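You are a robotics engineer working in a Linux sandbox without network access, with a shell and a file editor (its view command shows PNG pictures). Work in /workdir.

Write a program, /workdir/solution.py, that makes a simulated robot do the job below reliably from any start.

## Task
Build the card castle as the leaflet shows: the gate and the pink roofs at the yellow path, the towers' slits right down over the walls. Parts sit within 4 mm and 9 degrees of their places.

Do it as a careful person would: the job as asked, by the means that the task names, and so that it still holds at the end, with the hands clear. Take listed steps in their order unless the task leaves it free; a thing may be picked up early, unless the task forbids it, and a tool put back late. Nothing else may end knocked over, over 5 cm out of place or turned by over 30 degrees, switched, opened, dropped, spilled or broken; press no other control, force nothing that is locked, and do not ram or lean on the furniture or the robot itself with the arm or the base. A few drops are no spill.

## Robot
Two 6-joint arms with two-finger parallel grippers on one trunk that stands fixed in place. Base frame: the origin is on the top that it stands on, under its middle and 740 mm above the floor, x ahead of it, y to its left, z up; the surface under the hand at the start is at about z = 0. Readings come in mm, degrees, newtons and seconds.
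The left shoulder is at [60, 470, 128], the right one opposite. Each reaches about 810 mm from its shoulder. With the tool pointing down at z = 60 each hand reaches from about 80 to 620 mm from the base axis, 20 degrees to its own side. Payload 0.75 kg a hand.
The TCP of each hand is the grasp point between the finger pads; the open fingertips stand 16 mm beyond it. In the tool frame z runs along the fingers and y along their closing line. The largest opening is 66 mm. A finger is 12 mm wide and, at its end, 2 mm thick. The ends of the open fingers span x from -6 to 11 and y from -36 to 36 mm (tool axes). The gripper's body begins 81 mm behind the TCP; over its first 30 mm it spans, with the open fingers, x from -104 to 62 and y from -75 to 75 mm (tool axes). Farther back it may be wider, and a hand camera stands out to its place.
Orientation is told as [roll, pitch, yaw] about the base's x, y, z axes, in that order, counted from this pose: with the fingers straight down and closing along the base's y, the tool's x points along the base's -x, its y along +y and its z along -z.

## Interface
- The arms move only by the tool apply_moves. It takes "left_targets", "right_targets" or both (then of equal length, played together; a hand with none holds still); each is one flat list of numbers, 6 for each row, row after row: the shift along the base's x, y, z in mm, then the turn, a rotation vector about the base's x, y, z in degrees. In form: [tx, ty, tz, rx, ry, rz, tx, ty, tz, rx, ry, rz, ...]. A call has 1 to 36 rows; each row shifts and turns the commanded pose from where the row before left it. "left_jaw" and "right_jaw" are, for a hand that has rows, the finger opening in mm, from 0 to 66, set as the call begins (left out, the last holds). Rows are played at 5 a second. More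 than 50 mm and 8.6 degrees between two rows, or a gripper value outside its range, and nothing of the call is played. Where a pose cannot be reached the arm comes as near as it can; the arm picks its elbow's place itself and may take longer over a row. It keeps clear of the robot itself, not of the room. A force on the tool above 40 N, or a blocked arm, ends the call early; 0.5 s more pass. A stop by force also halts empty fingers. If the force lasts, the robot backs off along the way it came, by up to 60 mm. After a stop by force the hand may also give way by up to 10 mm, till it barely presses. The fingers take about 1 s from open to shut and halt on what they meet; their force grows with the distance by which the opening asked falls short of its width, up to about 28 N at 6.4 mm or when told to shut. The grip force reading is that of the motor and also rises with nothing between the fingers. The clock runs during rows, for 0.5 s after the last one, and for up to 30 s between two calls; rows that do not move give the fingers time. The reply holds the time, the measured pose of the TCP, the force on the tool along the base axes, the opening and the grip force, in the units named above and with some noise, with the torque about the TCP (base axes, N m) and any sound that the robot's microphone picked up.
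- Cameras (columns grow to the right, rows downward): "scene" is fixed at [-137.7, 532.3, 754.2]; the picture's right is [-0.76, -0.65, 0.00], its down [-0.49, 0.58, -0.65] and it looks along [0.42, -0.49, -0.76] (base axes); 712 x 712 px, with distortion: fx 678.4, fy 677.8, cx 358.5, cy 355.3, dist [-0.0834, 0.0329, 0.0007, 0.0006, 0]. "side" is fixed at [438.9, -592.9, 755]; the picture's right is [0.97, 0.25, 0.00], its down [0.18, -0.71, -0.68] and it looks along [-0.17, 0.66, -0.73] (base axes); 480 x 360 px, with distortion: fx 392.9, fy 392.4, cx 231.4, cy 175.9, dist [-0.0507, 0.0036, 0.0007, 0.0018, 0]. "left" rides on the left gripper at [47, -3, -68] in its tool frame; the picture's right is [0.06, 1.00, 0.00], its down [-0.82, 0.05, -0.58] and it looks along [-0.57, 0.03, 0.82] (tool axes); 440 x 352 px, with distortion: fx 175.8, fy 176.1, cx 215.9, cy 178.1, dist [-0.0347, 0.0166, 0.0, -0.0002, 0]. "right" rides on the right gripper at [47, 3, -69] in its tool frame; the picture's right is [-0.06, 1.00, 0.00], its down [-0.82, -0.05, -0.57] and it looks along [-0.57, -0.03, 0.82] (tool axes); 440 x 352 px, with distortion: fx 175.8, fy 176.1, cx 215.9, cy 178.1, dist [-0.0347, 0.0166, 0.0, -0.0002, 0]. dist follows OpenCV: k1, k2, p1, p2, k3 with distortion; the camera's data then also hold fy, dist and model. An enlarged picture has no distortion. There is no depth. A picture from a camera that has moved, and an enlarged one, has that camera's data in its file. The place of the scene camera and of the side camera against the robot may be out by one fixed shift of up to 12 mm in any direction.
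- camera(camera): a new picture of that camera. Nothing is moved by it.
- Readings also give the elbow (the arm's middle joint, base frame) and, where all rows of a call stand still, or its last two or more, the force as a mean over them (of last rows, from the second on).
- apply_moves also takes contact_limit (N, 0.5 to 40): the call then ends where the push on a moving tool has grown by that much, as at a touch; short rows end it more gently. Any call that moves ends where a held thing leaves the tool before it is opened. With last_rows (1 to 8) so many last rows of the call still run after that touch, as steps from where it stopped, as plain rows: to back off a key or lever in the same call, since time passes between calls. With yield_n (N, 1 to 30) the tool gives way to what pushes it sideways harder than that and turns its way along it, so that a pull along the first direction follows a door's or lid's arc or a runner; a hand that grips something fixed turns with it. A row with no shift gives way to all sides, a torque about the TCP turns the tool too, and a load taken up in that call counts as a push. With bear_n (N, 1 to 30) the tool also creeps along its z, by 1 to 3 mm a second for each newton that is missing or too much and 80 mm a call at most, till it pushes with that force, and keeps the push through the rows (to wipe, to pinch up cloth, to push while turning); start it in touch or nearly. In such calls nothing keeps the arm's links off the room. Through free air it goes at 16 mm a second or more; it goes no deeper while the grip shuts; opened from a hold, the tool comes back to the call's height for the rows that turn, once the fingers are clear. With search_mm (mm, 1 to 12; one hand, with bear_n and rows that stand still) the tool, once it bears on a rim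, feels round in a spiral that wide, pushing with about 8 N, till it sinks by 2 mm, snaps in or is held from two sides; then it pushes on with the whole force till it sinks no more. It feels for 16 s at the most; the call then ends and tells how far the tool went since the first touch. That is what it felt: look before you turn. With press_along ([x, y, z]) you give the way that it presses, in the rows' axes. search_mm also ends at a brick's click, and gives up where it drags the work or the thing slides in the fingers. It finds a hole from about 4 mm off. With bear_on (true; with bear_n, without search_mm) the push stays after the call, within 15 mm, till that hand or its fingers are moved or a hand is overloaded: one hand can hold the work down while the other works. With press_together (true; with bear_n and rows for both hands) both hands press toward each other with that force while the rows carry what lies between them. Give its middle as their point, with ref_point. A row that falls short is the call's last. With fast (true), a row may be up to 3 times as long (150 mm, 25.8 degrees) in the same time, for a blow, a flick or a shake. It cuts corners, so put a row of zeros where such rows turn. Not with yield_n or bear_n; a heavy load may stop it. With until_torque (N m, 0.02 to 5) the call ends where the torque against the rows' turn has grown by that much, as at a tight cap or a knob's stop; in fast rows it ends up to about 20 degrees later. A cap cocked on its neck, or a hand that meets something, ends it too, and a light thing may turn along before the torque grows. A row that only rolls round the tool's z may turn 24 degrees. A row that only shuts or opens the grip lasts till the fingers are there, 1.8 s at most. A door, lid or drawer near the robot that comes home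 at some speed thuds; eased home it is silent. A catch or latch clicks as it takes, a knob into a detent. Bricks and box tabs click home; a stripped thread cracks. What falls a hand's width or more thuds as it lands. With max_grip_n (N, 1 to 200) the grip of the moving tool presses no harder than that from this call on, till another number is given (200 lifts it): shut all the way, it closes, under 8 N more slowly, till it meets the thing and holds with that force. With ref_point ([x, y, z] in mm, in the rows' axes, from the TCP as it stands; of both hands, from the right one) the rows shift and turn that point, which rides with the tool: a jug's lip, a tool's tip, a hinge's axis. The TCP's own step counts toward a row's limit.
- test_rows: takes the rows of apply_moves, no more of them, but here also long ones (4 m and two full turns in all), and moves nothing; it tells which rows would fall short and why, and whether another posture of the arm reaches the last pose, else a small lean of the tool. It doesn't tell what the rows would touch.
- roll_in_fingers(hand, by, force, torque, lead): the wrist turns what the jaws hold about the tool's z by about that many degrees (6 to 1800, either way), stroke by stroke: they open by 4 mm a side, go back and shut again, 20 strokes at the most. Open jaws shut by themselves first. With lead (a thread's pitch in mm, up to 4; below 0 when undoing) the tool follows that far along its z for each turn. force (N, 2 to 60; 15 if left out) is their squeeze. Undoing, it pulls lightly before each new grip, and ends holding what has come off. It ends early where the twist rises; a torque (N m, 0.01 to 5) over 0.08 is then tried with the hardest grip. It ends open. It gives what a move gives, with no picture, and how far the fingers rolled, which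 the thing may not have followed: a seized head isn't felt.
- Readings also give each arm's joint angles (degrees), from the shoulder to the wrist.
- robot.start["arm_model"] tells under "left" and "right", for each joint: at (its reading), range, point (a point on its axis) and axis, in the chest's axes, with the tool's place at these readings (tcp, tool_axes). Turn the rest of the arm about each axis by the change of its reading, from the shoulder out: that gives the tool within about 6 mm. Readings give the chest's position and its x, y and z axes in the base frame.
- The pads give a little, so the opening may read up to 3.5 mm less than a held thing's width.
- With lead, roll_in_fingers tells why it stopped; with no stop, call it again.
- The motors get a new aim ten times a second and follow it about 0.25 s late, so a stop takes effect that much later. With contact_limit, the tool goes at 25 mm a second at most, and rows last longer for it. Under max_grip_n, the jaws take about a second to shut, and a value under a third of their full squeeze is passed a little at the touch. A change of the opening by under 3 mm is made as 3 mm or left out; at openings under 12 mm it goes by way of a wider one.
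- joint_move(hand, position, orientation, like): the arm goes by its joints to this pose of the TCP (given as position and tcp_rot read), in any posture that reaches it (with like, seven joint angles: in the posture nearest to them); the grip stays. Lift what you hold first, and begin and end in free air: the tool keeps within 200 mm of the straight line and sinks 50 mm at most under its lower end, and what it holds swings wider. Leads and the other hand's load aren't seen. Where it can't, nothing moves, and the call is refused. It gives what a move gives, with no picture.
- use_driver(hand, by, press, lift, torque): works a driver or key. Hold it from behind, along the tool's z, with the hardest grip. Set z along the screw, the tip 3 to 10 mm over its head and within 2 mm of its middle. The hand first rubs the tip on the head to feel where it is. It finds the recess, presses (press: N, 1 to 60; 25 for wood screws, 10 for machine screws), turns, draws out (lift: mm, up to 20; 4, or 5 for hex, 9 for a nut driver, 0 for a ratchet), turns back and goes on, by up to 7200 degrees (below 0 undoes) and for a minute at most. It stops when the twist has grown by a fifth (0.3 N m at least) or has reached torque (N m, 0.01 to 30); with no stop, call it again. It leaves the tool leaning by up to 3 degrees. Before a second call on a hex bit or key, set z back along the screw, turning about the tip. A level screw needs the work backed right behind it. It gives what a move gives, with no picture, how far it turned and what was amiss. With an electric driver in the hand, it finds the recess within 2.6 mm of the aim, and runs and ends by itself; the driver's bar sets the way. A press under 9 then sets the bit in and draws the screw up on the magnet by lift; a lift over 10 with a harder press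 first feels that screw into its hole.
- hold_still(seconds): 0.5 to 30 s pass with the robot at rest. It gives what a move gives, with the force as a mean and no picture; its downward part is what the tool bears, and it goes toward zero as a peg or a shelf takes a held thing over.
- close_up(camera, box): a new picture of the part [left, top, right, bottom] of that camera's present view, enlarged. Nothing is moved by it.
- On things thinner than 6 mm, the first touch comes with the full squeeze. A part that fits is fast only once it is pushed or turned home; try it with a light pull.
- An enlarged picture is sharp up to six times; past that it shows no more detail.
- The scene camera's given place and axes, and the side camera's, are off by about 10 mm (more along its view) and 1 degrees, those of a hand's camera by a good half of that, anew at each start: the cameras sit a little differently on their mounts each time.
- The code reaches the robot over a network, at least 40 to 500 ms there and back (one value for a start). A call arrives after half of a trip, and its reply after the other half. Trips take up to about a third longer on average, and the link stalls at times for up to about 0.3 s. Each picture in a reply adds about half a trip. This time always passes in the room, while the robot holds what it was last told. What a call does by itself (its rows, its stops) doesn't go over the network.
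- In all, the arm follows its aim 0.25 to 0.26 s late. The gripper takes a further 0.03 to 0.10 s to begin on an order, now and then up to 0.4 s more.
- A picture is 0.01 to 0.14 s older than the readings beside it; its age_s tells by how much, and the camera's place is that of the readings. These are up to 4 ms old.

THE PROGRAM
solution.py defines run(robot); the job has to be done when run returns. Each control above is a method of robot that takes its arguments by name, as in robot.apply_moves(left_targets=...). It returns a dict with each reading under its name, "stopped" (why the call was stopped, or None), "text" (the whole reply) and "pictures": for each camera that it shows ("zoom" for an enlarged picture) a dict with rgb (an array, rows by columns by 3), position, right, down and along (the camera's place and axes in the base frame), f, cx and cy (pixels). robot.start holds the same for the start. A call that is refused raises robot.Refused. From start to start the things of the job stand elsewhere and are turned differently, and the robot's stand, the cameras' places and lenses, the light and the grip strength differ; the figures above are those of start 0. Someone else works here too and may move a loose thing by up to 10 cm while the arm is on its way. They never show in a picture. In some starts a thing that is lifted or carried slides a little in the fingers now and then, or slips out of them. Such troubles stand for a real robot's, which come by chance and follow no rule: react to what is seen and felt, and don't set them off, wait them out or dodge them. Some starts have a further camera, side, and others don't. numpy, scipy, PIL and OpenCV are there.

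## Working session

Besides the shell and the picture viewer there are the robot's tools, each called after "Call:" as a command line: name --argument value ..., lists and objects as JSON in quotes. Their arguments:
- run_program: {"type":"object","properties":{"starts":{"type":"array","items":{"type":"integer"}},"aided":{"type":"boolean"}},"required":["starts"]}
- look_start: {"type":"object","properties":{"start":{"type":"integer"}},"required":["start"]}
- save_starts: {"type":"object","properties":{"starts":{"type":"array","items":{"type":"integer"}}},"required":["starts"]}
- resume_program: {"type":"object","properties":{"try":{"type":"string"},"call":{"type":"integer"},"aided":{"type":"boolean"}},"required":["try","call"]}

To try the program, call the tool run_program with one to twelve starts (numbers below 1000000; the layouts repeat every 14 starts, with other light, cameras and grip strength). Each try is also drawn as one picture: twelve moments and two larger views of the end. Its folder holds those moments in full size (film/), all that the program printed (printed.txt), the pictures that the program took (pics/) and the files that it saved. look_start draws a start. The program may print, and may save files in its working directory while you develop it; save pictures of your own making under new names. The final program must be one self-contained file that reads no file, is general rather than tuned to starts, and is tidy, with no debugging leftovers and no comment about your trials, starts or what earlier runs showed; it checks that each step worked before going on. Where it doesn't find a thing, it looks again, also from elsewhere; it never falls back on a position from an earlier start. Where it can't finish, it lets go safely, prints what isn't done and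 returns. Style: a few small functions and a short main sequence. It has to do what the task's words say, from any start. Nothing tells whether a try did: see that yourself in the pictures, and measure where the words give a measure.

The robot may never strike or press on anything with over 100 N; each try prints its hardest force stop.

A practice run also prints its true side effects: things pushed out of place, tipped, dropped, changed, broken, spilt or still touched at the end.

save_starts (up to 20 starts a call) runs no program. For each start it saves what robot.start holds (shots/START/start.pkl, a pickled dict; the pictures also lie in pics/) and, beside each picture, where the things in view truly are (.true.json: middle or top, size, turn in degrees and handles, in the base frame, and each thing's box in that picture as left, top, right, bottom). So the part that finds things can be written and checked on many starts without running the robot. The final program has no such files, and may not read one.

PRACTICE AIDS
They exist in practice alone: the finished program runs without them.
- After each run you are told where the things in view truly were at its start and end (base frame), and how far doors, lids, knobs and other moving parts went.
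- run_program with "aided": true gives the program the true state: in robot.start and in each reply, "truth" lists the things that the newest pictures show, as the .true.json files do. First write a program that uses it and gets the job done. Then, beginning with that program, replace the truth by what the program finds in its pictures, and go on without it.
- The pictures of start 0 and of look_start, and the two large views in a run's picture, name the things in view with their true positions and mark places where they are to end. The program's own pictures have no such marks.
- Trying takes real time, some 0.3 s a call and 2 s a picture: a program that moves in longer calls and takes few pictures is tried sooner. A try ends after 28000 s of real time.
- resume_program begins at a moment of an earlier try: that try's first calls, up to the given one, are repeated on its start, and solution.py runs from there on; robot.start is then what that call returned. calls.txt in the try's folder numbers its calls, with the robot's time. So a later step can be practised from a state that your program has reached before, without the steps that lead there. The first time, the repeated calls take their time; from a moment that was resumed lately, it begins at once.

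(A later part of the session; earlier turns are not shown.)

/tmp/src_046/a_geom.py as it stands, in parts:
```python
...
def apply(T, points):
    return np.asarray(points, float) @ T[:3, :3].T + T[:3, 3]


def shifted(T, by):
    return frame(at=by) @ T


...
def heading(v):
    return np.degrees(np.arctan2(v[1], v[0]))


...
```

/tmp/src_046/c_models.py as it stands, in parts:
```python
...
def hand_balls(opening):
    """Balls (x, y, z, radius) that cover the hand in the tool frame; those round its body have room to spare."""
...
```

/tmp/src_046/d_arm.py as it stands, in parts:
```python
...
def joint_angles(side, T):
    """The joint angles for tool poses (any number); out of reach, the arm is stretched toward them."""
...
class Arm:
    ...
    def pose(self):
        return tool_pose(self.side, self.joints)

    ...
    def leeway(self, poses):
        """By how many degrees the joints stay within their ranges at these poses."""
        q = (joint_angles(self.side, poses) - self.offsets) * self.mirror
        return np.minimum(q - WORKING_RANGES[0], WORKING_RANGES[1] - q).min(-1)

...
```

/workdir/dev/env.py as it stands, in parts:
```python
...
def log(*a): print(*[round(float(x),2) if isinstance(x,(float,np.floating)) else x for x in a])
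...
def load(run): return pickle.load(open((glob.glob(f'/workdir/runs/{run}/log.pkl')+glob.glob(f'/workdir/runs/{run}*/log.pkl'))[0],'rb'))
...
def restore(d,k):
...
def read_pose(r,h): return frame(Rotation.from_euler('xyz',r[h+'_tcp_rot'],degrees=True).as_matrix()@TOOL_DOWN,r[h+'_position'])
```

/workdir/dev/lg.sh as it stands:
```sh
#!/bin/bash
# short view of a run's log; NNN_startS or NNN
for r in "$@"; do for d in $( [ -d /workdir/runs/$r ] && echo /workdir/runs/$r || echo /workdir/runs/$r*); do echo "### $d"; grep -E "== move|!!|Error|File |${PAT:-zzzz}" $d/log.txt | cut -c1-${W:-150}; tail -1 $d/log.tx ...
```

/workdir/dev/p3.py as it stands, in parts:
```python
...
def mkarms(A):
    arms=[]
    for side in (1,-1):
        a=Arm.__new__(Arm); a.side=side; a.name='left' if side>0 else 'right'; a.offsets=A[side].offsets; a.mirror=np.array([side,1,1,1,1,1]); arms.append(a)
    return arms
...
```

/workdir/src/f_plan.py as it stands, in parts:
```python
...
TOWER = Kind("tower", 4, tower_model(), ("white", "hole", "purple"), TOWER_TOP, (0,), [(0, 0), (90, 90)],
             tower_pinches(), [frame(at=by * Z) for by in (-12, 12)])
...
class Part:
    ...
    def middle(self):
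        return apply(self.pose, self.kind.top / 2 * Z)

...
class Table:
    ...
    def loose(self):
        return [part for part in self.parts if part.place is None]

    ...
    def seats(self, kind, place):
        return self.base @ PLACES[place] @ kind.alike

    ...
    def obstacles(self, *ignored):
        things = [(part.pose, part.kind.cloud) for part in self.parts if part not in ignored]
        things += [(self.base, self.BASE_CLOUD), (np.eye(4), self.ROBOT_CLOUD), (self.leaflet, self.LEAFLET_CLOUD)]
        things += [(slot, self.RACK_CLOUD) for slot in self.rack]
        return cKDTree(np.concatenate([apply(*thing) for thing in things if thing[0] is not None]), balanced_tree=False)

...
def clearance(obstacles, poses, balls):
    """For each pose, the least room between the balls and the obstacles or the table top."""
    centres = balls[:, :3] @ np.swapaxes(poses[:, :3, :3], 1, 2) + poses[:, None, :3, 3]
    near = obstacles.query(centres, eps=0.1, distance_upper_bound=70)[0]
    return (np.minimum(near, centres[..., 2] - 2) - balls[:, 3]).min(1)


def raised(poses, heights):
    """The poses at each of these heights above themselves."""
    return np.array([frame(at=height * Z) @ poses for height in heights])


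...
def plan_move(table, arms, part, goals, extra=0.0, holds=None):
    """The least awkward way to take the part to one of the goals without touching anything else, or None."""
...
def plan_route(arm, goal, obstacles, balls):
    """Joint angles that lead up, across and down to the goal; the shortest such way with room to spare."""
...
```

```bash
cd /workdir; cat src/d_arm.py; cat dev/p3.py; PAT='TROUBLE|stock|costs|move' W=220 dev/lg.sh 047_start113 | head -40
```

```text
# ---------------------------------------------------------------- the arms

UPPER_ARM, BEND, FOREARM, HAND = 305.9, 11.24, 300.0, 199.8
TOOL_DOWN = np.diag([-1.0, 1, -1])
JOINT_ENDS = np.array([[-76.5, -103, 3, -174.5, 0, -174.5], [174, 69.5, 177, 174.5, 125.5, 174.5]])  # of the left arm
WORKING_RANGES = np.array([[-76, -90, 28, -150, 15, -173], [64, 68, 160, 150, 124, 173]])
SAG = np.array([0, -0.4, -0.45, 0, 0, 0])  # how far a joint at rest is aimed beyond its reading


def spin(axis, degrees):
    """Rotation matrices about x (0), y (1) or z (2)."""
    cos, sin = np.cos(np.radians(degrees)), np.sin(np.radians(degrees))
    a, b = (axis + 1) % 3, (axis + 2) % 3
    R = np.zeros(np.shape(degrees) + (3, 3))
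    R[..., axis, axis], R[..., a, a], R[..., b, b], R[..., b, a], R[..., a, b] = 1, cos, cos, sin, -sin
    return R


def shoulder(side):
    return np.array([60.0, 470.0 * side, 128.0])


def tool_pose(side, joints):
    """The tool's pose for joint angles (any number of sets)."""
    q = np.moveaxis(np.asarray(joints, float), -1, 0)
    waist = spin(2, q[0])
    forearm = waist @ spin(1, q[1] + q[2])
    T = np.tile(np.eye(4), q.shape[1:] + (1, 1))
    T[..., :3, :3] = forearm @ spin(2, q[3]) @ spin(1, q[4]) @ spin(2, q[5])
    T[..., :3, 3] = (shoulder(side) + UPPER_ARM * (waist @ spin(1, q[1] + BEND))[..., 2]
                     + FOREARM * forearm[..., 2] + HAND * T[..., :3, 2])
    return T


def joint_angles(side, T):
    """The joint angles for tool poses (any number); out of reach, the arm is stretched toward them."""
    x, y, z = np.moveaxis(T[..., :3, 3] - HAND * T[..., :3, 2] - shoulder(side), -1, 0)
    reach = np.sqrt(x * x + y * y + z * z)
    waist, slope = np.degrees(np.arctan2(y, x)), np.degrees(np.arctan2(np.hypot(x, y), z))
    upper, lower = (np.degrees(np.arccos(np.clip((a * a + reach ** 2 - b * b) / (2 * a * reach), -1, 1)))
                    for a, b in ((UPPER_ARM, FOREARM), (FOREARM, UPPER_ARM)))
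    W = np.swapaxes(spin(2, waist) @ spin(1, slope + lower), -1, -2) @ T[..., :3, :3]
    wrist = np.degrees([np.arctan2(W[..., 1, 2], W[..., 0, 2]), np.arccos(np.clip(W[..., 2, 2], -1, 1)),
                        np.arctan2(W[..., 2, 1], -W[..., 2, 0])])
    return np.stack([waist, slope - upper - BEND, upper + lower + BEND, *wrist], -1)


def friction(joints):
    """By how many degrees each joint trails its aim; at the shoulder that grows with the reach."""
    reach = UPPER_ARM * np.sin(np.radians(joints[1] + BEND)) + FOREARM * np.sin(np.radians(joints[1] + joints[2]))
    return np.array([0.14, max(0.32, 0.0017 * reach), 0.32, 0.13, 0.14, 0.13])


def pointing(at, turn, lean):
    """A tool pose with the fingers down, leant about their closing line and turned about z."""
    return frame(spin(2, turn) @ spin(1, lean) @ TOOL_DOWN, at)


class Trouble(Exception):
    """Something isn't as planned, so the table has to be looked at afresh."""


class Arm:
    """One arm with its hand camera. Poses are true ones: the readings with the joints' offsets added."""

    def __init__(self, robot, name):
        self.robot, self.name, self.side = robot, name, 1 if name == "left" else -1
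        self.offsets, self.cast, self.mirror = np.zeros(6), np.zeros(2), np.array([self.side, 1, 1, 1, 1, 1])
        self.clear = None  # where its pictures show past the fingers
        self.part = self.held = self.holds = None  # what it holds, with its pose in the hand and the kind of grasp
        self.note(robot.start)
        self.camera = View(robot.start["pictures"][name])
        self.told_mount = self.mount = inv(self.read) @ self.camera.pose
        self.lens_places = []  # where each picture was told to be from, against the reading before it
        self.start_over(robot.start)

    def start_over(self, reply):
        """Have the motors aimed at the pose that a reply reads; a stop does that by itself."""
        self.told, self.sag = self.read, SAG
        if not reply.get("stopped"):
            with contextlib.suppress(self.robot.Refused):
                self.note(self.robot.joint_move(hand=self.name, position=reply[self.name + "_position"],
                                                orientation=reply[self.name + "_tcp_rot"],
                                                like=reply[self.name + "_joint angles"]))

    def note(self, reply):
        turn = Rotation.from_euler("xyz", reply[self.name + "_tcp_rot"], degrees=True).as_matrix()
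        self.read = frame(turn @ TOOL_DOWN, reply[self.name + "_position"])
        self.opening = reply[self.name + "_gripper_width"]
        self.load = reply[self.name + "_force"][2]  # how hard the hand is held up
        self.grip = reply[self.name + "_grip_force"]  # dev

    def note_picture(self, view):
        """Take the reading from a picture's place: the arm may have settled since its last reply."""
        self.lens_places.append((np.c_[self.read[:3, :3], np.eye(3)], view.eye - self.read[:3, 3]))
        on_tool, bias = np.linalg.lstsq(*map(np.concatenate, zip(*self.lens_places)), rcond=1e-3)[0].reshape(2, 3)
        self.read = shifted(view.pose, -bias) @ inv(frame(self.told_mount[:3, :3], on_tool))

    @property
    def joints(self):
        return joint_angles(self.side, self.read) + self.offsets

    @property
    def pose(self):
        return tool_pose(self.side, self.joints)

    def stance(self, x, y, z, turn, lean):
        """A tool pose as given for the left arm, mirrored for the right one."""
        return pointing([x, y * self.side, z], turn * self.side, lean)

    def leeway(self, poses):
        """By how many degrees the joints stay within their ranges at these poses."""
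        q = (joint_angles(self.side, poses) - self.offsets) * self.mirror
        return np.minimum(q - WORKING_RANGES[0], WORKING_RANGES[1] - q).min(-1)

    def play(self, aims, jaw=None, **options):
        """Play rows that take the motors' aim through these joint angles."""
        rows = []
        for aim in aims:
            start = joint_angles(self.side, self.told)
            way = tool_pose(self.side, np.linspace(start, aim, 9))
            size = max(row_size(a, b) for a, b in zip(way, way[1:]))
            for T in tool_pose(self.side, np.linspace(start, aim, int(8 * size) + 2)[1:]):
                rows.append(gap(self.told, T))
                self.told = T
        if jaw is not None:
            options[self.name + "_jaw"] = float(jaw)
        for first in range(0, len(rows), 36):
            options[self.name + "_targets"] = np.ravel(rows[first:first + 36]).tolist()
            reply = self.robot.apply_moves(**options)
            self.note(reply)
            if reply["stopped"] or "out of reach" in reply["text"]:
                self.start_over(reply)
                raise Trouble(reply["stopped"] or "out of reach")

    def follow(self, path, **options):
        """Move through joint angles, leading each joint by its friction in the way that it goes."""
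        path = np.asarray(path)
        steps = np.diff(np.r_[[self.joints], path], axis=0)
        slack = joint_angles(self.side, self.told) + self.offsets - self.joints
        aims = []
        for joints, step in zip(path, steps):
            eager = np.clip(np.abs(step) / (0.25 * friction(joints)), 0, 1)
            slack = slack + eager * (self.sag + np.sign(step) * friction(joints) - slack)
            aims.append(np.clip((joints - self.offsets + slack) * self.mirror, *JOINT_ENDS) * self.mirror)
        before = self.joints
        self.play(aims, **options)
        slack, lag, moved = aims[-1] + self.offsets - self.joints, friction(self.joints), self.joints - before
        steady = (np.abs(moved) > 0.1) & (steps * np.sign(moved) > -0.02).all(0)
        self.sag = np.clip(self.sag + steady * (slack - np.sign(moved) * lag - self.sag) / 2, slack - lag, slack + lag)

    def glide(self, goal, pace=12.0, **options):
        """Move the tool in a straight line, by pace mm a row."""
        start = self.pose
        step = gap(start, goal)
        count = int(max(np.linalg.norm(step[:3]), 4 * np.linalg.norm(step[3:])) / pace) + 1
        poses = np.array([nudged(start, step * (k + 1) / count) for k in range(count)])
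        self.follow(joint_angles(self.side, poses), **options)

    def swing(self, goal, **options):
        """Move to a pose by the joints' shortest way."""
        self.follow([joint_angles(self.side, goal)] * 2, **options)

    def reaches(self, goal):
        """Whether the hand can come down to a pose without meeting the robot itself."""
        descent = joint_angles(self.side, np.array([shifted(goal, height * Z) for height in (70, 50, 30, 10, -2)]))
        approach = np.linspace(joint_angles(self.side, self.told), descent[0] - self.offsets, 12)
        way = tool_pose(self.side, np.r_[approach, descent[1:] - self.offsets])
        rows = [gap(a, b) for a, b in zip(way, way[1:])]
        reply = self.robot.test_rows(**{self.name + "_targets": np.ravel(rows).tolist()})
        return not any(f" {row} (" in reply["text"] for row in range(12, 16))  # the last of those that fall short

    def set_jaw(self, opening, rows=5, **options):
        self.play([joint_angles(self.side, self.told)] * rows, jaw=opening, **options)

    def sight(self, pose):
        """The hand camera's lens at a pose of the tool."""
        self.camera.pose = pose @ self.mount
        return self.camera

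    def look(self, at=None, span=None):
        """A picture of the hand camera; with a point and a span in mm, an enlarged one of that spot."""
        if at is None:
            picture = self.robot.camera(camera=self.name)["pictures"][self.name]
        else:
            whole = self.sight(self.pose)
            half = whole.size / whole.size[1] * whole.focal * span / 2 / np.linalg.norm(at - whole.eye)
            half = np.clip(half, whole.size / 12, whole.size / 2 - 1)
            middle = np.clip(whole.project(at), half, whole.size - 1 - half)
            box = np.r_[middle - half, middle + half].round().astype(int).tolist()
            picture = self.robot.close_up(camera=self.name, box=box)["pictures"]["zoom"]
        view = View(picture, cast=self.cast)
        self.note_picture(view)
        view.arm, view.joints, view.close = self, joint_angles(self.side, self.read), at is not None
        view.pose, view.hand = self.pose @ self.mount, [(finger_model(self.opening, 0.8), self.pose)]
        return view


def row_size(A, B):
    """The step between two poses as a share of what one row may do."""
    step = gap(A, B)
    return max(np.linalg.norm(step[:3]) / 42, np.linalg.norm(step[3:]) / 7.5)
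# why a fallen wall can't be taken
exec(open('/workdir/dev/env.py').read())
def mkarms(A):
    arms=[]
    for side in (1,-1):
        a=Arm.__new__(Arm); a.side=side; a.name='left' if side>0 else 'right'; a.offsets=A[side].offsets; a.mirror=np.array([side,1,1,1,1,1]); arms.append(a)
    return arms
if __name__=='__main__':
  for run in sys.argv[1:]:
    d=load(run); tb,views,A,truth=restore(d,-1); arms=mkarms(A)
    for p in tb.loose():
        if p.kind is WALL and p.tilt>12:
            print(run,p.middle,p.tilt,p.pose[:3,2])
            ob=tb.obstacles(p); H=WALL.holds
            for a in arms:
                c=pick_costs(a,H,p.pose); ok=np.flatnonzero(np.isfinite(c))
                cr=np.array([crowding(ob,p.pose@H.poses[k],hand_balls(39),H.manners[k]=='grazing')[0] for k in ok])
                print(a.name,len(ok),np.isfinite(cr).sum(),[(round(np.degrees(np.arctan2(H.poses[k][2,0],-H.poses[k][2,2]))),H.manners[k][0],round(c[k]+x,1)) for k,x in zip(ok,cr) if np.isfinite(x)][:12])
            t=time.time(); m=plan_aside(tb,arms,p); print('aside',m and (m.cost,m.arm.name,m.holds.width,m.goal[:3,3]),round(time.time()-t,1))
### /workdir/runs/047_start113
  344 stock [('blue roof', ([ 128., -217.,   40.]), 1, None), ('blue roof', ([  25., -285.,   41.]), 1, None), ('pink roof', ([ 149., -304.,   42.]), 5, None), ('pink roof', ([  40., -201.,   40.]), 2, None), ('wall', ([
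  344 costs [(([ 50., 201.]), [(1.2)])]
  347 == move gate [ 50. 201.  38.] 0 [141.  -2.  12.] left 1.24 -40.0 129
  392 costs [(([ 95., 201.]), [(1.5), (1.4), (0.3)]), (([140., 201.]), [(1.5), (0.7), (0.3)]), (([  4., 201.]), [(2.8), (4.2), (3.9)])]
  393 == move wall [ 95. 201.  38.] 3 [207.  59.  12.] left 0.28 -30.0 170
  421 costs [(([140., 201.]), [(1.5), (0.7)]), (([  4., 201.]), [(2.8), (4.1)])]
  422 == move wall [140. 201.  38.] 2 [269.  -8.  12.] left 0.71 -15.0 209
  452 costs [(([  4., 201.]), [(2.8)])]
  453 == move wall [  4. 201.  40.] 1 [202. -71.  12.] left 2.82 -40.0 249
  484 costs [(([235., 271.]), [(0.3), (1.3), (0.6), (0.0)]), (([253., 142.]), [(1.7), (1.7), (0.2), (0.0)]), (([ 303., -312.]), [30, (19.3), (1.0), (11.5)])]
  486 == move tower [253. 142.  54.] 7 [271.  57.  11.] left 0.01 -20.0 288
  542 costs [(([235., 271.]), [(0.3), (1.2), (0.6)]), (([ 303., -312.]), [30, (19.3), (1.0)])]
  543 == move tower [235. 271.  54.] 4 [141.  61.  11.] left 0.33 -30.0 348
  647 costs [(([ 303., -312.]), [(16.8), (1.0)])]
  648 == move tower [ 303. -312.   46.] 6 [269. -74.  12.] right 0.96 -5.0 447
  648 !! TROUBLE there is no free way 447
  701 stock [('blue roof', ([ 128., -217.,   40.]), 1, None), ('blue roof', ([  25., -285.,   41.]), 1, None), ('pink roof', ([ 149., -304.,   42.]), 5, None), ('pink roof', ([  40., -201.,   40.]), 2, None), ('wall', ([
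  703 costs [(([ 303., -312.]), [(16.6), (1.0)])]
  704 == move tower [ 303. -312.   46.] 6 [270. -72.  12.] right 0.97 -5.0 509
  704 !! TROUBLE there is no free way 509
  755 stock [('blue roof', ([ 128., -217.,   40.]), 1, None), ('blue roof', ([  25., -285.,   41.]), 1, None), ('pink roof', ([ 149., -304.,   42.]), 5, None), ('pink roof', ([  40., -201.,   40.]), 2, None), ('wall', ([
  755 costs [(([ 303., -311.]), [(16.7), (1.0)])]
  756 == move tower [ 303. -311.   46.] 6 [270. -72.  12.] right 0.96 -5.0 572
  756 !! TROUBLE there is no free way 572
  803 stock [('blue roof', ([ 128., -217.,   40.]), 1, None), ('blue roof', ([  25., -285.,   41.]), 1, None), ('pink roof', ([ 149., -304.,   42.]), 5, None), ('pink roof', ([  40., -201.,   40.]), 2, None), ('wall', ([
  804 costs [(([ 303., -312.]), [(16.6), (1.0)])]
  804 == move tower [ 303. -312.   46.] 6 [270. -73.  12.] right 0.96 -5.0 635
  805 !! TROUBLE there is no free way 635
  853 stock [('blue roof', ([ 128., -217.,   40.]), 1, None), ('blue roof', ([  25., -285.,   41.]), 1, None), ('pink roof', ([ 149., -304.,   42.]), 5, None), ('pink roof', ([  40., -201.,   40.]), 2, None), ('wall', ([
  853 costs [(([ 303., -312.]), [(16.6), (1.0)])]
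  854 == move tower [ 303. -312.   46.] 6 [270. -72.  12.] right 0.96 -5.0 698
  854 !! TROUBLE there is no free way 698
  902 stock [('blue roof', ([ 128., -217.,   40.]), 1, None), ('blue roof', ([  25., -285.,   41.]), 1, None), ('pink roof', ([ 149., -304.,   42.]), 5, None), ('pink roof', ([  40., -201.,   40.]), 2, None), ('wall', ([
  903 costs [(([ 303., -312.]), [(16.6), (1.0)])]
  904 == move tower [ 303. -312.   46.] 6 [270. -72.  12.] right 0.96 -5.0 761
  904 !! TROUBLE there is no free way 761
  904 !! TROUBLE there is no free way 761
```

```bash
cd /workdir; cat > dev/p6.py <<'E'
exec(open('/workdir/dev/p3.py').read().split("if __name__")[0])
d=load('047_start113'); tb,views,A,truth=restore(d,-1); arms=mkarms(A)
for p in tb.parts: print(p.name,p.middle.round(),round(p.tilt),p.place)
print('leaflet',tb.leaflet[:3,3])
for t in truth: print(t.get('name'),t.get('middle'))
r=d['rec'][760]; print(r[0]); 
arm=arms[1]
rr=[x for x in d['rec'][:761] if 'right_position' in x[2]][-1][2]
arm.read=read_pose(rr,'right'); arm.part=None; arm.opening=62
print(arm.pose, arm.joints)
for p in tb.loose():
    if p.kind is TOWER and p.middle[1]<-200: part=p
m=plan_move(tb,arms,part,tb.seats(TOWER,6)); print(m.cost,m.arm.name)
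goal=shifted(part.pose@m.grasp,55*Z); print(goal)
ob=tb.obstacles(); balls=hand_balls(62)
hs=np.arange(0,221,20)
for end in (arm.pose,goal):
    P=raised(end,hs); print(clearance(ob,P,balls), arm.leeway(P)); print(joint_angles(-1,P)[::3])
print(plan_route(arm,goal,ob,balls))
E
OMP_NUM_THREADS=1 python3 dev/p6.py
```

```text
blue roof [ 128. -217.   40.] 1 None
blue roof [  25. -285.   41.] 1 None
pink roof [ 149. -304.   42.] 5 None
pink roof [  40. -201.   40.] 2 None
wall [209.  59.  44.] 0 3
wall [272.  -7.  44.] 1 2
gate [142.  -3.  44.] 0 0
wall [206. -70.  45.] 0 1
tower [144.  61.  59.] 0 4
tower [275.  56.  59.] 1 7
tower [ 303. -312.   46.] 58 None
tower [ 305. -152.   23.] 90 None
leaflet [327.47 -60.58   0.24]
test_rows
[[  -0.4     0.86    0.33  256.75]
 [   0.65    0.51   -0.56 -236.42]
 [  -0.65   -0.01   -0.76  163.79]
 [   0.      0.      0.      1.  ]] [ 69.17   5.7  104.78 -30.54  96.78 131.75]
0.9593515277647378 right
[[  -0.61    0.06   -0.79  341.64]
 [   0.03    1.      0.05 -314.07]
 [   0.79    0.01   -0.61  123.02]
 [   0.      0.      0.      1.  ]]
[ 32.27  41.25  50.19  59.12  68.08 243.88 263.88 283.88 303.88 323.88 343.88 363.88] [ 6.55  6.55  6.55  6.55  6.55  6.55  6.55  6.55  3.84  0.56 -2.78 -6.23]
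[[ 69.17   5.7  104.78 -30.54  96.78 131.75]
 [ 69.17   2.8   96.62 -31.71 106.25 125.92]
 [ 69.17   2.05  86.05 -34.08 115.77 119.34]
 [ 69.17   3.72  72.38 -38.29 125.48 111.11]]
[ 18.12   9.61   1.62   0.37  -6.73  -5.34  -5.37  -0.44  17.54  36.08  54.78 314.66] [ 11.12   8.17   5.15   2.06  -1.1   -4.32  -7.62 -11.   -14.46 -18.03 -21.73 -25.57]
[[ 18.3   27.16  87.12  19.22 114.92  21.76]
 [ 18.3   23.25  81.39  21.1  123.99  25.58]
 [ 18.3   21.24  72.91  24.37 133.66  30.77]
 [ 18.3   21.64  60.8   30.58 144.07  38.98]]
None
```

```bash
cd /workdir; cat >> dev/p6.py <<'E'
P=raised(goal,hs)
c=balls[:, :3] @ np.swapaxes(P[:, :3, :3], 1, 2) + P[:, None, :3, 3]
dd,ii=ob.query(c); k=(dd-balls[:,3]).argmin(1)
for j in range(len(hs)): print(hs[j],balls[k[j]],c[j,k[j]],ob.data[ii[j,k[j]]])
print(tb.leaflet); print(part.pose)
E
OMP_NUM_THREADS=1 python3 dev/p6.py | tail -22; cat src/c_models.py
```

```text
 [ 18.3   21.64  60.8   30.58 144.07  38.98]]
None
0 [ 53.   0. -82.  21.] [ 374.51 -316.62  214.92] [ 341.62 -300.12  228.21]
20 [ 53.   0. -82.  21.] [ 374.51 -316.62  234.92] [ 348.05 -303.19  242.43]
40 [ 53.   0. -82.  21.] [ 374.51 -316.62  254.92] [ 354.47 -306.27  256.65]
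60 [ 16.59  45.   -36.    10.63] [ 362.88 -270.49  218.32] [ 356.08 -268.64  226.76]
80 [ 16.59  45.   -36.    10.63] [ 362.88 -270.49  238.32] [ 359.34 -270.18  239.95]
100 [ 20.98  45.   -52.    12.  ] [ 372.9  -271.18  271.52] [ 374.9  -268.03  266.02]
120 [  3.5   45.   -36.    10.63] [ 370.81 -270.92  267.92] [ 371.13 -275.82  266.04]
140 [ -7.21  42.39 -22.     7.97] [ 366.05 -273.14  270.9 ] [ 371.13 -275.82  266.04]
160 [ -7.21  42.39 -22.     7.97] [ 366.05 -273.14  290.9 ] [ 371.13 -275.82  266.04]
180 [ -5.17  39.03 -10.     5.69] [ 355.09 -275.8   305.21] [ 367.37 -283.62  266.06]
200 [-3.64 36.51 -1.    3.98] [ 346.87 -277.8   320.95] [ 365.48 -287.52  266.07]
220 [-2.45 34.55  6.    2.65] [ 340.48 -279.35  337.63] [ 365.48 -287.52  266.07]
[[  0.9    0.44  -0.   327.47]
 [ -0.44   0.9    0.   -60.58]
 [  0.    -0.     1.     0.24]
 [  0.     0.     0.     1.  ]]
[[  -0.06    0.53    0.84  262.59]
 [  -1.     -0.03   -0.05 -308.93]
 [  -0.01   -0.84    0.54   20.66]
 [   0.      0.      0.      1.  ]]


# ---------------------------------------------------------------- the shapes of the kit and of the fingers

FLOOR, PITCH = 12.0, 65.0  # the base plate's top; how far slots and discs lie from its middle
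WALL_SHOULDER, WALL_TOP = 55.0, 64.0
TOWER_RADIUS, TOWER_BORE, TOWER_TOP, SLIT_TOP = 22.0, 20.5, 95.0, 56.3
BOARD, RACK_PITCH = 6.0, 45.0  # the boards' top; how far apart the walls stand in their rack
ROOF_RADIUS, ROOF_PLUG, ROOF_TOP = 26.0, 8.2, 65.0


def rings(*levels, count=32):
    """The corners of circles round z, each given as radius and height."""
    turn = np.linspace(0, 2 * np.pi, count, endpoint=False)
    return np.concatenate([np.c_[r * np.cos(turn), r * np.sin(turn), np.full(count, z)] for r, z in levels])


def slot_model(top):
    """The corners of the two rails between which a wall stands, along x."""
    rail = [(2.3, 0), (7.05, 0), (7.05, top), (3.6, top), (2.3, top - 1.3)]
    return np.array([[(x, side * y, z) for x in (-34, 34) for y, z in rail] for side in (-1, 1)])


def base_model():
    """The base, with its path toward -y."""
    film = [FLOOR, FLOOR + 0.05]
    path = [(side * x, y, z) for side in (-1, 1) for x, y in ((24, -99.6), (18, -70)) for z in film]
    solids = [Solid("green", grid([-99.6, 99.6], [-99.6, 99.6], [0, FLOOR]), spacing=4),
              Solid("white", grid([-60, 60], [-60, 60], film), spacing=4), Solid("yellow", path, traced=False)]
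    disc = rings((19.6, 0), (19.6, 3.7), (17.1, 6.2)) + [PITCH, PITCH, FLOOR]
    rails = slot_model(8.2) + [0, PITCH, FLOOR]
    return solids + [Solid("wood", apply(frame(90 * k * Z), shape)) for k in range(4) for shape in (disc, *rails)]


def wall_model():
    """A wall standing along x: its two printed faces, the card between them and the card's top edges."""
    steps = [-53, -38.5, -27.5, -16.5, -5.5, 5.5, 16.5, 27.5, 38.5, 53]
    tops = [(span, WALL_TOP if k % 2 else WALL_SHOULDER) for k, span in enumerate(zip(steps, steps[1:]))]
    blocks = [((-53, 53), (6.3, WALL_SHOULDER)), ((-44.6, 44.6), (0, 6.3))]
    blocks += [(span, (WALL_SHOULDER, top)) for span, top in tops[1::2]]
    return ([Solid("lilac", grid(span, [y - 0.02, y + 0.02], heights), spacing=2)
             for span, heights in blocks for y in (-1.5, 1.5)]
            + [Solid("rim", grid(span, [-1.48, 1.48], [top, top + 0.04]), spacing=2) for span, top in tops]
            + [Solid("rim", grid(span, [-1.48, 1.48], heights), traced=False) for span, heights in blocks])


def tower_model():
    """A standing tower with its slits toward +x and +y and its windows opposite."""
    def patch(paint, turn, corners):
        slope = max(y for y, _ in corners) / 2 / TOWER_RADIUS
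        return [Solid(paint, apply(frame(turn * Z), [(TOWER_RADIUS + lift - slope * y, side * y, z) for y, z in corners
                                                     for lift in (0.2, 0.22)]), spacing=2) for side in (-1, 1)]

    solids = [Solid("white", rings((TOWER_RADIUS, 0), (TOWER_RADIUS, TOWER_TOP), count=48), spacing=2)]
    for paint, r, half in (("wood", TOWER_RADIUS, 0.03), ("hole", TOWER_BORE, 0.06)):
        solids += [Solid(paint, rings((r, z - half), (r, z + half), count=48), spacing=2) for z in (0, TOWER_TOP)]
    for turn in (0, 90):
        solids += patch("hole", turn, [(0, 8), (2.1, 8), (2.1, SLIT_TOP), (0, SLIT_TOP)])
        solids += patch("hole", turn, [(0, 0), (4.5, 0), (2.1, 8), (0, 8)])
    for sill in (28.4, 62.6):
        arch = [(6.8 * np.cos(t), sill + 14.7 + 6.25 * np.sin(t)) for t in np.linspace(0, np.pi / 2, 5)]
        solids += patch("purple", 225, [(0, sill), (6.8, sill)] + arch)
    return solids


def roof_model(paint):
    """A standing roof: its cone, the gold band and the plug under it."""
    return [Solid(paint, rings((ROOF_RADIUS, ROOF_PLUG), (ROOF_RADIUS, 19.7), (1.2, ROOF_TOP), count=48), spacing=2),
            Solid("yellow", rings((ROOF_RADIUS + 0.1, 16.2), (ROOF_RADIUS + 0.1, 19.7), count=48), spacing=2),
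            Solid("wood", rings((17, 0), (19.6, 2.6), (19.6, ROOF_PLUG)))]


def finger_model(opening, grown=0.0):
    """Both fingers in the tool frame, as far back as a hand camera sees them."""
    cuts = [(16 + grown, -1.6, 8.5, -0.08, 1.5), (-24, -15.9, 16.3, 3.9, 19.8), (-70, -30, 32, 3, 26)]
    fingers = []
    for side in (-1, 1):
        corners = [[(x, side * (opening / 2 + y), z) for x in (low - grown, high + grown)
                    for y in (inner - grown, outer + grown)] for z, low, high, inner, outer in cuts]
        fingers += [Solid("black", corners[0] + corners[1], spacing=1.2),
                    Solid("black", corners[1] + corners[2], traced=False)]
    return fingers


def skin(solids, spacing=3.0):
    """Points all over the surface of some solids."""
    points = []
    for solid in solids:
        for triangle in solid.corners[ConvexHull(solid.corners).simplices]:
            sides = np.linalg.norm(triangle - np.roll(triangle, 1, 0), axis=1)
            a, b, c = np.roll(triangle, -sides.argmin(), 0)
            counts = (np.array([sides.max(), sides.min()]) / spacing * 1.5).astype(int) + 2
            far, across = grid(np.linspace(0, 1, counts[0]), np.linspace(0, 1, counts[1])).T[..., None]
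            points.append(b + far * (a + across * (c - a) - b))
    points = np.concatenate(points)
    return points[np.unique(np.round(points / spacing) @ [1, 1e3, 1e6], return_index=True)[1]]


def hand_balls(opening):
    """Balls (x, y, z, radius) that cover the hand in the tool frame; those round its body have room to spare."""
    balls = [(x, y, -94, 23) for x in (-6, 14) for y in range(-60, 61, 15)]
    balls += [(35, 0, -86, 14), (53, 0, -82, 21), (-55, 0, -122, 24), (-5, 0, -125, 38), (0, 0, -160, 38),
              (0, 0, -200, 44)] + [(-85, y, z, 28) for y in (-8, 8) for z in (-114, -124)]
    for back in (1, 5, 10, 17, 26, 38, 52, 68, 85):
        radius, half = min(0.75 + 0.19 * back, 12), min(5 + 0.36 * back, 30)
        balls += [(3.5 + x * (half - radius), side * (opening / 2 + min(0.75 + 0.28 * back, 14)), 16 - back, radius)
                  for x in (-1, 0, 1) for side in (-1, 1)]
    return np.array(balls, float)


BASE, RACK = base_model(), [Solid("wood", rail) for rail in slot_model(14)]
LEAFLET = [Solid("white", grid([0, 3], [-210, 210], [0, 265]) @ [X, Y, Z + 0.505 * X], spacing=8)]
```

View /workdir/shots/1/pics/000_scene.png

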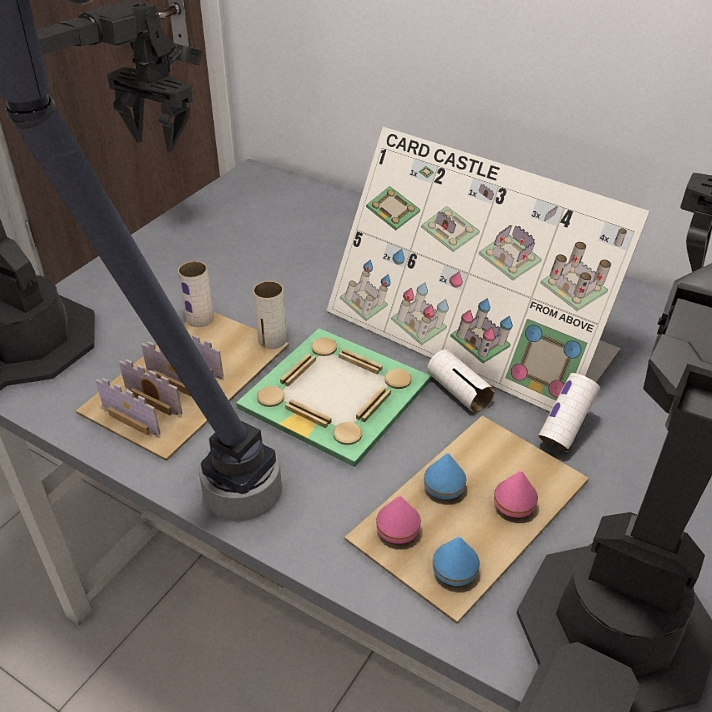

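```bash
cd /workdir; python3 - <<'E'
import json,glob
for f in sorted(glob.glob('shots/1/pics/*scene*.true.json')):
    for t in json.load(open(f)) if isinstance(json.load(open(f)),list) else json.load(open(f))['things']: print(t)
E
ls runs/047_start113 | head; grep -n "def find_leaflet" -A42 src/f_see.py
```

```text
{'name': 'castle base', 'centre': [210.0, -4.0, 10.0], 'size': [200.0, 200.0, 20.0], 'yaw': -92.0, 'tilt': 0, 'foot_top_z': [0.0, 20.0], 'box': [236, 329, 431, 467]}
{'name': 'gate wall', 'centre': [55.0, 200.0, 38.0], 'size': [106.0, 3.0, 64.0], 'yaw': -90.0, 'tilt': 0, 'foot_top_z': [6.0, 70.0], 'box': [119, 359, 182, 415]}
{'name': 'slit tower', 'centre': [239.0, 270.0, 54.0], 'size': [44.0, 44.0, 95.0], 'yaw': -45.0, 'tilt': 0, 'foot_top_z': [6.0, 101.0], 'box': [178, 261, 214, 327]}
{'name': 'pink tower roof', 'centre': [44.0, -201.0, 39.0], 'size': [52.0, 52.0, 65.0], 'yaw': 79.0, 'tilt': 0, 'foot_top_z': [6.0, 71.0], 'box': [376, 495, 421, 543]}
{'name': 'castle wall', 'centre': [100.0, 200.0, 38.0], 'size': [106.0, 3.0, 64.0], 'yaw': -90.0, 'tilt': 0, 'foot_top_z': [6.0, 70.0], 'box': [141, 341, 182, 383]}
{'name': 'slit tower', 'centre': [257.0, 141.0, 54.0], 'size': [44.0, 44.0, 95.0], 'yaw': 93.0, 'tilt': 0, 'foot_top_z': [6.0, 101.0], 'box': [253, 281, 287, 349]}
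{'name': 'pink tower roof', 'centre': [153.0, -305.0, 39.0], 'size': [52.0, 52.0, 65.0], 'yaw': -18.0, 'tilt': 0, 'foot_top_z': [6.0, 71.0], 'box': [494, 470, 538, 517]}
{'name': 'castle wall', 'centre': [145.0, 200.0, 38.0], 'size': [106.0, 3.0, 64.0], 'yaw': -90.0, 'tilt': 0, 'foot_top_z': [6.0, 70.0], 'box': [192, 334, 223, 379]}
{'name': 'slit tower', 'centre': [309.0, -152.0, 22.0], 'size': [44.0, 44.0, 95.0], 'yaw': 158.0, 'tilt': 90, 'foot_top_z': [-7.0, 51.0], 'box': [427, 349, 494, 413]}
{'name': 'blue tower roof', 'centre': [28.0, -286.0, 39.0], 'size': [52.0, 52.0, 65.0], 'yaw': 79.0, 'tilt': 0, 'foot_top_z': [6.0, 71.0], 'box': [432, 536, 480, 586]}
{'name': 'castle wall', 'centre': [10.0, 200.0, 38.0], 'size': [106.0, 3.0, 64.0], 'yaw': -90.0, 'tilt': 0, 'foot_top_z': [6.0, 70.0], 'box': [95, 378, 161, 435]}
{'name': 'slit tower', 'centre': [307.0, -313.0, 44.0], 'size': [44.0, 44.0, 95.0], 'yaw': -93.0, 'tilt': 58, 'foot_top_z': [-1.0, 88.0], 'box': [538, 373, 600, 452]}
{'name': 'blue tower roof', 'centre': [133.0, -218.0, 39.0], 'size': [52.0, 52.0, 65.0], 'yaw': 79.0, 'tilt': 0, 'foot_top_z': [6.0, 71.0], 'box': [424, 453, 467, 499]}
{'name': 'coin chute', 'centre': [330.0, -695.0, 46.0], 'size': [284.0, 48.0, 92.0], 'yaw': 180.0, 'tilt': 0, 'foot_top_z': [0.0, 92.0]}
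{'name': 'tower board', 'centre': [125.0, -260.0, 3.0], 'size': [170.0, 280.0, 6.0], 'yaw': -101.0, 'tilt': 0, 'foot_top_z': [0.0, 6.0], 'box': [344, 415, 589, 624]}
{'name': 'castle leaflet', 'centre': [443.0, -105.0, 133.0], 'size': [420.0, 193.0, 265.0], 'yaw': -94.0, 'tilt': 0, 'foot_top_z': [0.0, 265.0], 'box': [327, 127, 651, 413]}
calls.txt
film
film.png
log.pkl
log.txt
pics
printed.txt
solution.py
101:def find_leaflet(views, votes, rng):
102-    """The pose of the leaflet, as a thing to keep clear of: a white slope with green in its pictures."""
103-    inner = grid([16, 30], np.arange(-200, 201, 20), [12])
104-    outer = np.r_[grid([-8], np.arange(-200, 201, 20), [12]), grid(np.arange(16, 40, 4), [-226, 226], [12, 18])]
105-    best = 3, None
106-    for ahead in (0, 180):
107-        poses = np.array([frame((ahead + turn) * Z) @ frame(at=[far, aside, 0]) for turn, far, aside in
108-                          grid(np.arange(-28, 29, 4), np.arange(50, 480, 10), np.arange(-200, 201, 25))])
109-        pose = votes.search(TOWER, (inner, outer, 0 * outer), poses, [5, 15, 0, 0, 0, 2], rng)
110-        near, green = views_of(views, pose[:3, 3], 12), 0
111-        for view in near:
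112-            pixels = view.project(apply(pose, Table.LEAFLET_CLOUD))
113-            green += (likeness(view.sample(pixels), "green") > 0.5) @ view.sample(pixels, view.arm.clear) / len(near)
114-        if green > best[0]:
115-            best = green, fit_model(near, LEAFLET, pose, [6, 10, 1, 0.5, 0.5, 2], reaches=(10, 6, 4)).pose
116-    return best[1]
117-
118-
119-def resting_spots(table, arms, spots):
120-    """Of some bare spots, those in easy reach that are surely on the table, but not in the walls' rack."""
121-    things = table.obstacles().data
122-    things = things[things[:, 2] < 20, :2]
123-    spots = spots[((spots[:, :2] > things.min(0) + 40) & (spots[:, :2] < things.max(0) - 40)).all(1)]
124-    for wall in table.of_kind(WALL):
125-        spots = spots[(np.abs(apply(inv(wall.pose), spots)[:, :2]) > [70, 45]).any(1)]
126-    hands = np.array([frame(TOOL_DOWN, spot + 40 * Z) for spot in spots])
127-    return spots[np.max([arm.leeway(hands) for arm in arms], axis=0) > 2]
128-
129-
130-def find_slits(table, views, tower):
131-    """Turn the tower's pose about its axis, or end over end, till slits and windows lie where it has looked dark."""
132-    turns, heights = np.meshgrid(np.arange(0, 360, 3), np.arange(5.5, 90, 4), indexing="ij")
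133-    outward, scenery = spin(2, turns)[..., 0], table.scenery(but=tower)
134-    marks = (((np.abs(wrap(turns)) < 4) | (np.abs(turns - 90) < 4)) & (heights < SLIT_TOP)
135-             | (np.abs(turns - 225) < 13) & (np.abs(np.abs(heights - 55) - 17) < 8))
136-    fresh = np.zeros(turns.shape)
137-    for view in views:
138-        pose = fit_model([view], TUBE, tower.pose, [2, 2, 2, 1, 1, 1], scenery, (4, 3)).pose
139-        points = apply(pose, TOWER_RADIUS * outward + heights[..., None] * Z)
140-        rays, pixels = unit(points - view.eye), view.project(points)
141-        first = cast_rays([(TUBE, pose), *scenery, *view.hand], view.eye, rays.reshape(-1, 3))[0].reshape(turns.shape)
142-        facing = -(unit(rays @ pose[:3, :3] * [1, 1, 0.6]) * outward).sum(-1)
143-        seen = (first == 0) & view.holds(pixels) & (facing > 0.3)
```

```bash
cd /workdir; sed -n 1,100p src/f_see.py; cat > dev/l1.py <<'E'
exec(open('/workdir/dev/env.py').read())
import json,re
def true_leaflet(start):
    f=glob.glob(f'/workdir/shots/{start%14}/pics/*scene*.true.json')[0]; j=json.load(open(f)); j=j if isinstance(j,list) else j['things']
    return [t for t in j if 'leaflet' in t['name']][0]
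if __name__=='__main__':
  for f in sorted(glob.glob('/workdir/runs/04[3-9]_*/log.pkl')):
    run=f.split('/')[-2]; start=int(run.split('start')[1])
    try: d=pickle.load(open(f,'rb'))
    except Exception as e: print(run,'bad'); continue
    L=[s['leaflet'] for s in d['surveys'] if s['leaflet'] is not None]
    t=true_leaflet(start)
    print(run,start%14,t['centre'],t['yaw'],t['size'],*( [apply(L[0],[96,0,0]).round(),round(heading(L[0][:3,0]))] if L else ['-']))
E
OMP_NUM_THREADS=1 python3 dev/l1.py
```

```text
# ---------------------------------------------------------------- finding everything on the table

class Votes:
    """For points in the room over the table, how well all pictures agree that a kind of part is there."""

    CELL, LOW, SHAPE = 6.0, np.array([-138.0, -498, -6]), np.array([108, 167, 31])

    def __init__(self, views, known):
        cells = (grid(*map(np.arange, self.SHAPE)) * self.CELL + self.LOW).astype(np.float32)
        channels = [kind.paints for kind in KINDS] + [("table",), ("wood",)]
        sums = np.zeros((len(cells), len(channels) + 2), np.float32)
        for view in (view for view in views if not view.close):
            like = {paint: likeness(view.colour, paint) for paint in PAINTS}
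            *layers, ground, solid = (np.max([like[paint] for paint in paints], axis=0) for paints in
                                      channels + [("table", "wood", "green"), ("white", "lilac", "hole")])
            layers += [cv2.erode(ground * (1 - solid), np.ones((2, 2))), np.ones_like(ground)]
            ahead = np.flatnonzero(unit(cells - np.float32(view.eye)) @ np.float32(view.pose[:3, 2]) > 0.5)
            column, row = np.clip(view.project(cells[ahead]).round().astype(int), 0, view.size - 1).T
            telling = view.arm.clear.copy()
            for part in known:
                corners = apply(part.pose, part.kind.coarse)
                if ((corners - view.eye) @ view.pose[:3, 2]).min() > 20:
                    cv2.fillConvexPoly(telling, cv2.convexHull(view.project(corners).round().astype(np.int32)), 0)
            sums[ahead] += (np.dstack(layers) * telling[..., None])[row, column]
        *shares, empty = (sums[:, :-1] / (sums[:, -1:] + 1)).T.reshape(-1, *self.SHAPE)
        self.shares = {kind: share * np.exp(-6 * empty) for kind, share in zip(KINDS, shares)}
        unseen = 0.5 / (sums[:, -1] + 1).reshape(self.SHAPE)
        self.grounds = {level: (share + unseen)[..., level] for level, share in ((1, shares[-2]), (2, shares[-1]))}
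        self.cells = cells.reshape(*self.SHAPE, 3)

    def flat_spots(self):
        """Points with bare table or board all round them."""
        disc = cv2.getStructuringElement(cv2.MORPH_ELLIPSE, (11, 11))
        return np.concatenate([self.cells[:, :, level][cv2.erode(share, disc, borderValue=0) > 0.4]
                               for level, share in self.grounds.items()])

    def at(self, kind, points):
        index = np.moveaxis((points - self.LOW) / self.CELL, -1, 0)
        return map_coordinates(self.shares[kind], index, order=1, mode="nearest")

    def erase(self, kind, pose, margin):
        """Take back the votes in and round a part."""
        near = np.linalg.norm(self.cells - pose[:3, 3], axis=-1) < 120
        self.shares[kind][near] *= outside(kind.hull, apply(inv(pose), self.cells[near])) > margin

    def scattered(self, kind, upright, rng, count=6000):
        """Random poses, standing or fallen, whose middles lie where the votes stand out."""
        share, (x, _, z) = self.shares[kind].astype(float), np.moveaxis(self.cells, -1, 0)
        salience = np.clip(gaussian_filter(share, 1.2) - gaussian_filter(share, 5), 1e-6, None) ** 2
        salience *= np.abs(z - 7 - kind.top / 2) < 7 if upright else np.interp(z, [-6, 0, 45, 60, 120], [0, 1, 1, 0.1, 0])
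        salience *= np.abs(x - 175) < 250
        tilts = rng.choice([0] if upright else [20, 45, 70, 90, 90, 90, 90, 120], count)
        poses = np.tile(np.eye(4), (count, 1, 1))
        poses[:, :3, :3] = spin(2, rng.uniform(0, 360, count)) @ spin(0, tilts) @ spin(2, rng.normal(0, 10, count))
        poses[:, :3, 3] = rng.choice(self.cells.reshape(-1, 3), count, p=salience.ravel() / salience.sum())
        poses[:, 2, 3] = BOARD + 1 + kind.top / 2 if upright else poses[:, 2, 3]
        return poses @ frame(at=-kind.top / 2 * Z)

    def search(self, kind, probes, poses, freedom, rng):
        """By random steps from some poses, the one at which a shape stands out best."""
        inner, outer, outward = probes
        middle = inner.mean(0)
        for size in np.geomspace(1, 0.15, 12):
            within, without = (poses[:, None, :3, 3] + points @ np.swapaxes(poses[:, :3, :3], 1, 2)
                               for points in (inner, outer))
            beside = np.clip(1.1 - np.abs(poses[:, 2, :3] @ outward.T - 0.15) / 0.7, 0.001, 1)  # votes blur up and down
            merits = ((self.at(kind, within) * (within[..., 2] > -2)).mean(1)
                      - (self.at(kind, without) * beside).sum(1) / beside.sum(1))
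            order = np.argsort(-merits)[:400]
            middles = within[order].mean(1)
            betters = np.triu(np.linalg.norm(middles[:, None] - middles, axis=2) < 40).sum(0)
            best = poses[order[betters < 4][:20]]
            poses = np.tile(best, (16, 1, 1))
            steps = rng.normal(0, size, (len(poses), 6)) * freedom * (np.arange(len(poses)) >= len(best))[:, None]
            poses[:, :3, 3] += poses[:, :3, :3] @ middle + steps[:, :3]
            poses[:, :3, :3] = Rotation.from_rotvec(steps[:, 3:], degrees=True).as_matrix() @ poses[:, :3, :3]
            poses[:, :3, 3] -= poses[:, :3, :3] @ middle
        return best[0]


def probes_of(kind, rng, count=65):
    """Points just inside a part, points a little way outside it, and the outward direction at those."""
    points = rng.uniform(kind.cloud.min(0) - 12, kind.cloud.max(0) + 12, (8000, 3))
    inner, outer = (np.concatenate([some[np.abs(outside(kind.hull, some) - height) < 3.3][:count]
                                    for some in (points, points[::-1] * [1, kind is not WALL, 1])]) for height in (-3, 7))
    return inner, outer, kind.hull[(outer @ kind.hull[:, :3].T + kind.hull[:, 3]).argmax(1), :3]


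def views_of(views, point, count=6):
    """The views that show a point largest."""
    def shows(view):
        pixels = view.project(point + 25 * np.r_[np.eye(3), -np.eye(3)])
        clear = view.holds(pixels) if view.close else view.sample(pixels, view.arm.clear)
        return (point - view.eye) @ view.pose[:3, 2] > 0 and clear.mean() > 0.8

    return sorted(filter(shows, views), key=lambda view: np.linalg.norm(point - view.eye) / view.focal[0])[:count]


043_start12 12 [432.0, 4.0, 133.0] -105.0 [420.0, 193.0, 265.0] [428.   3.   1.] -16
043_start13 13 [509.0, -66.0, 133.0] -84.0 [420.0, 193.0, 265.0] [509. -75.   2.] 5Traceback (most recent call last):
  File "/workdir/dev/l1.py", line 12, in <module>
    t=true_leaflet(start)
  File "/workdir/dev/l1.py", line 5, in true_leaflet
    return [t for t in j if 'leaflet' in t['name']][0]
           ~~~~~~~~~~~~~~~~~~~~~~~~~~~~~~~~~~~~~~~~^^^
IndexError: list index out of range
```

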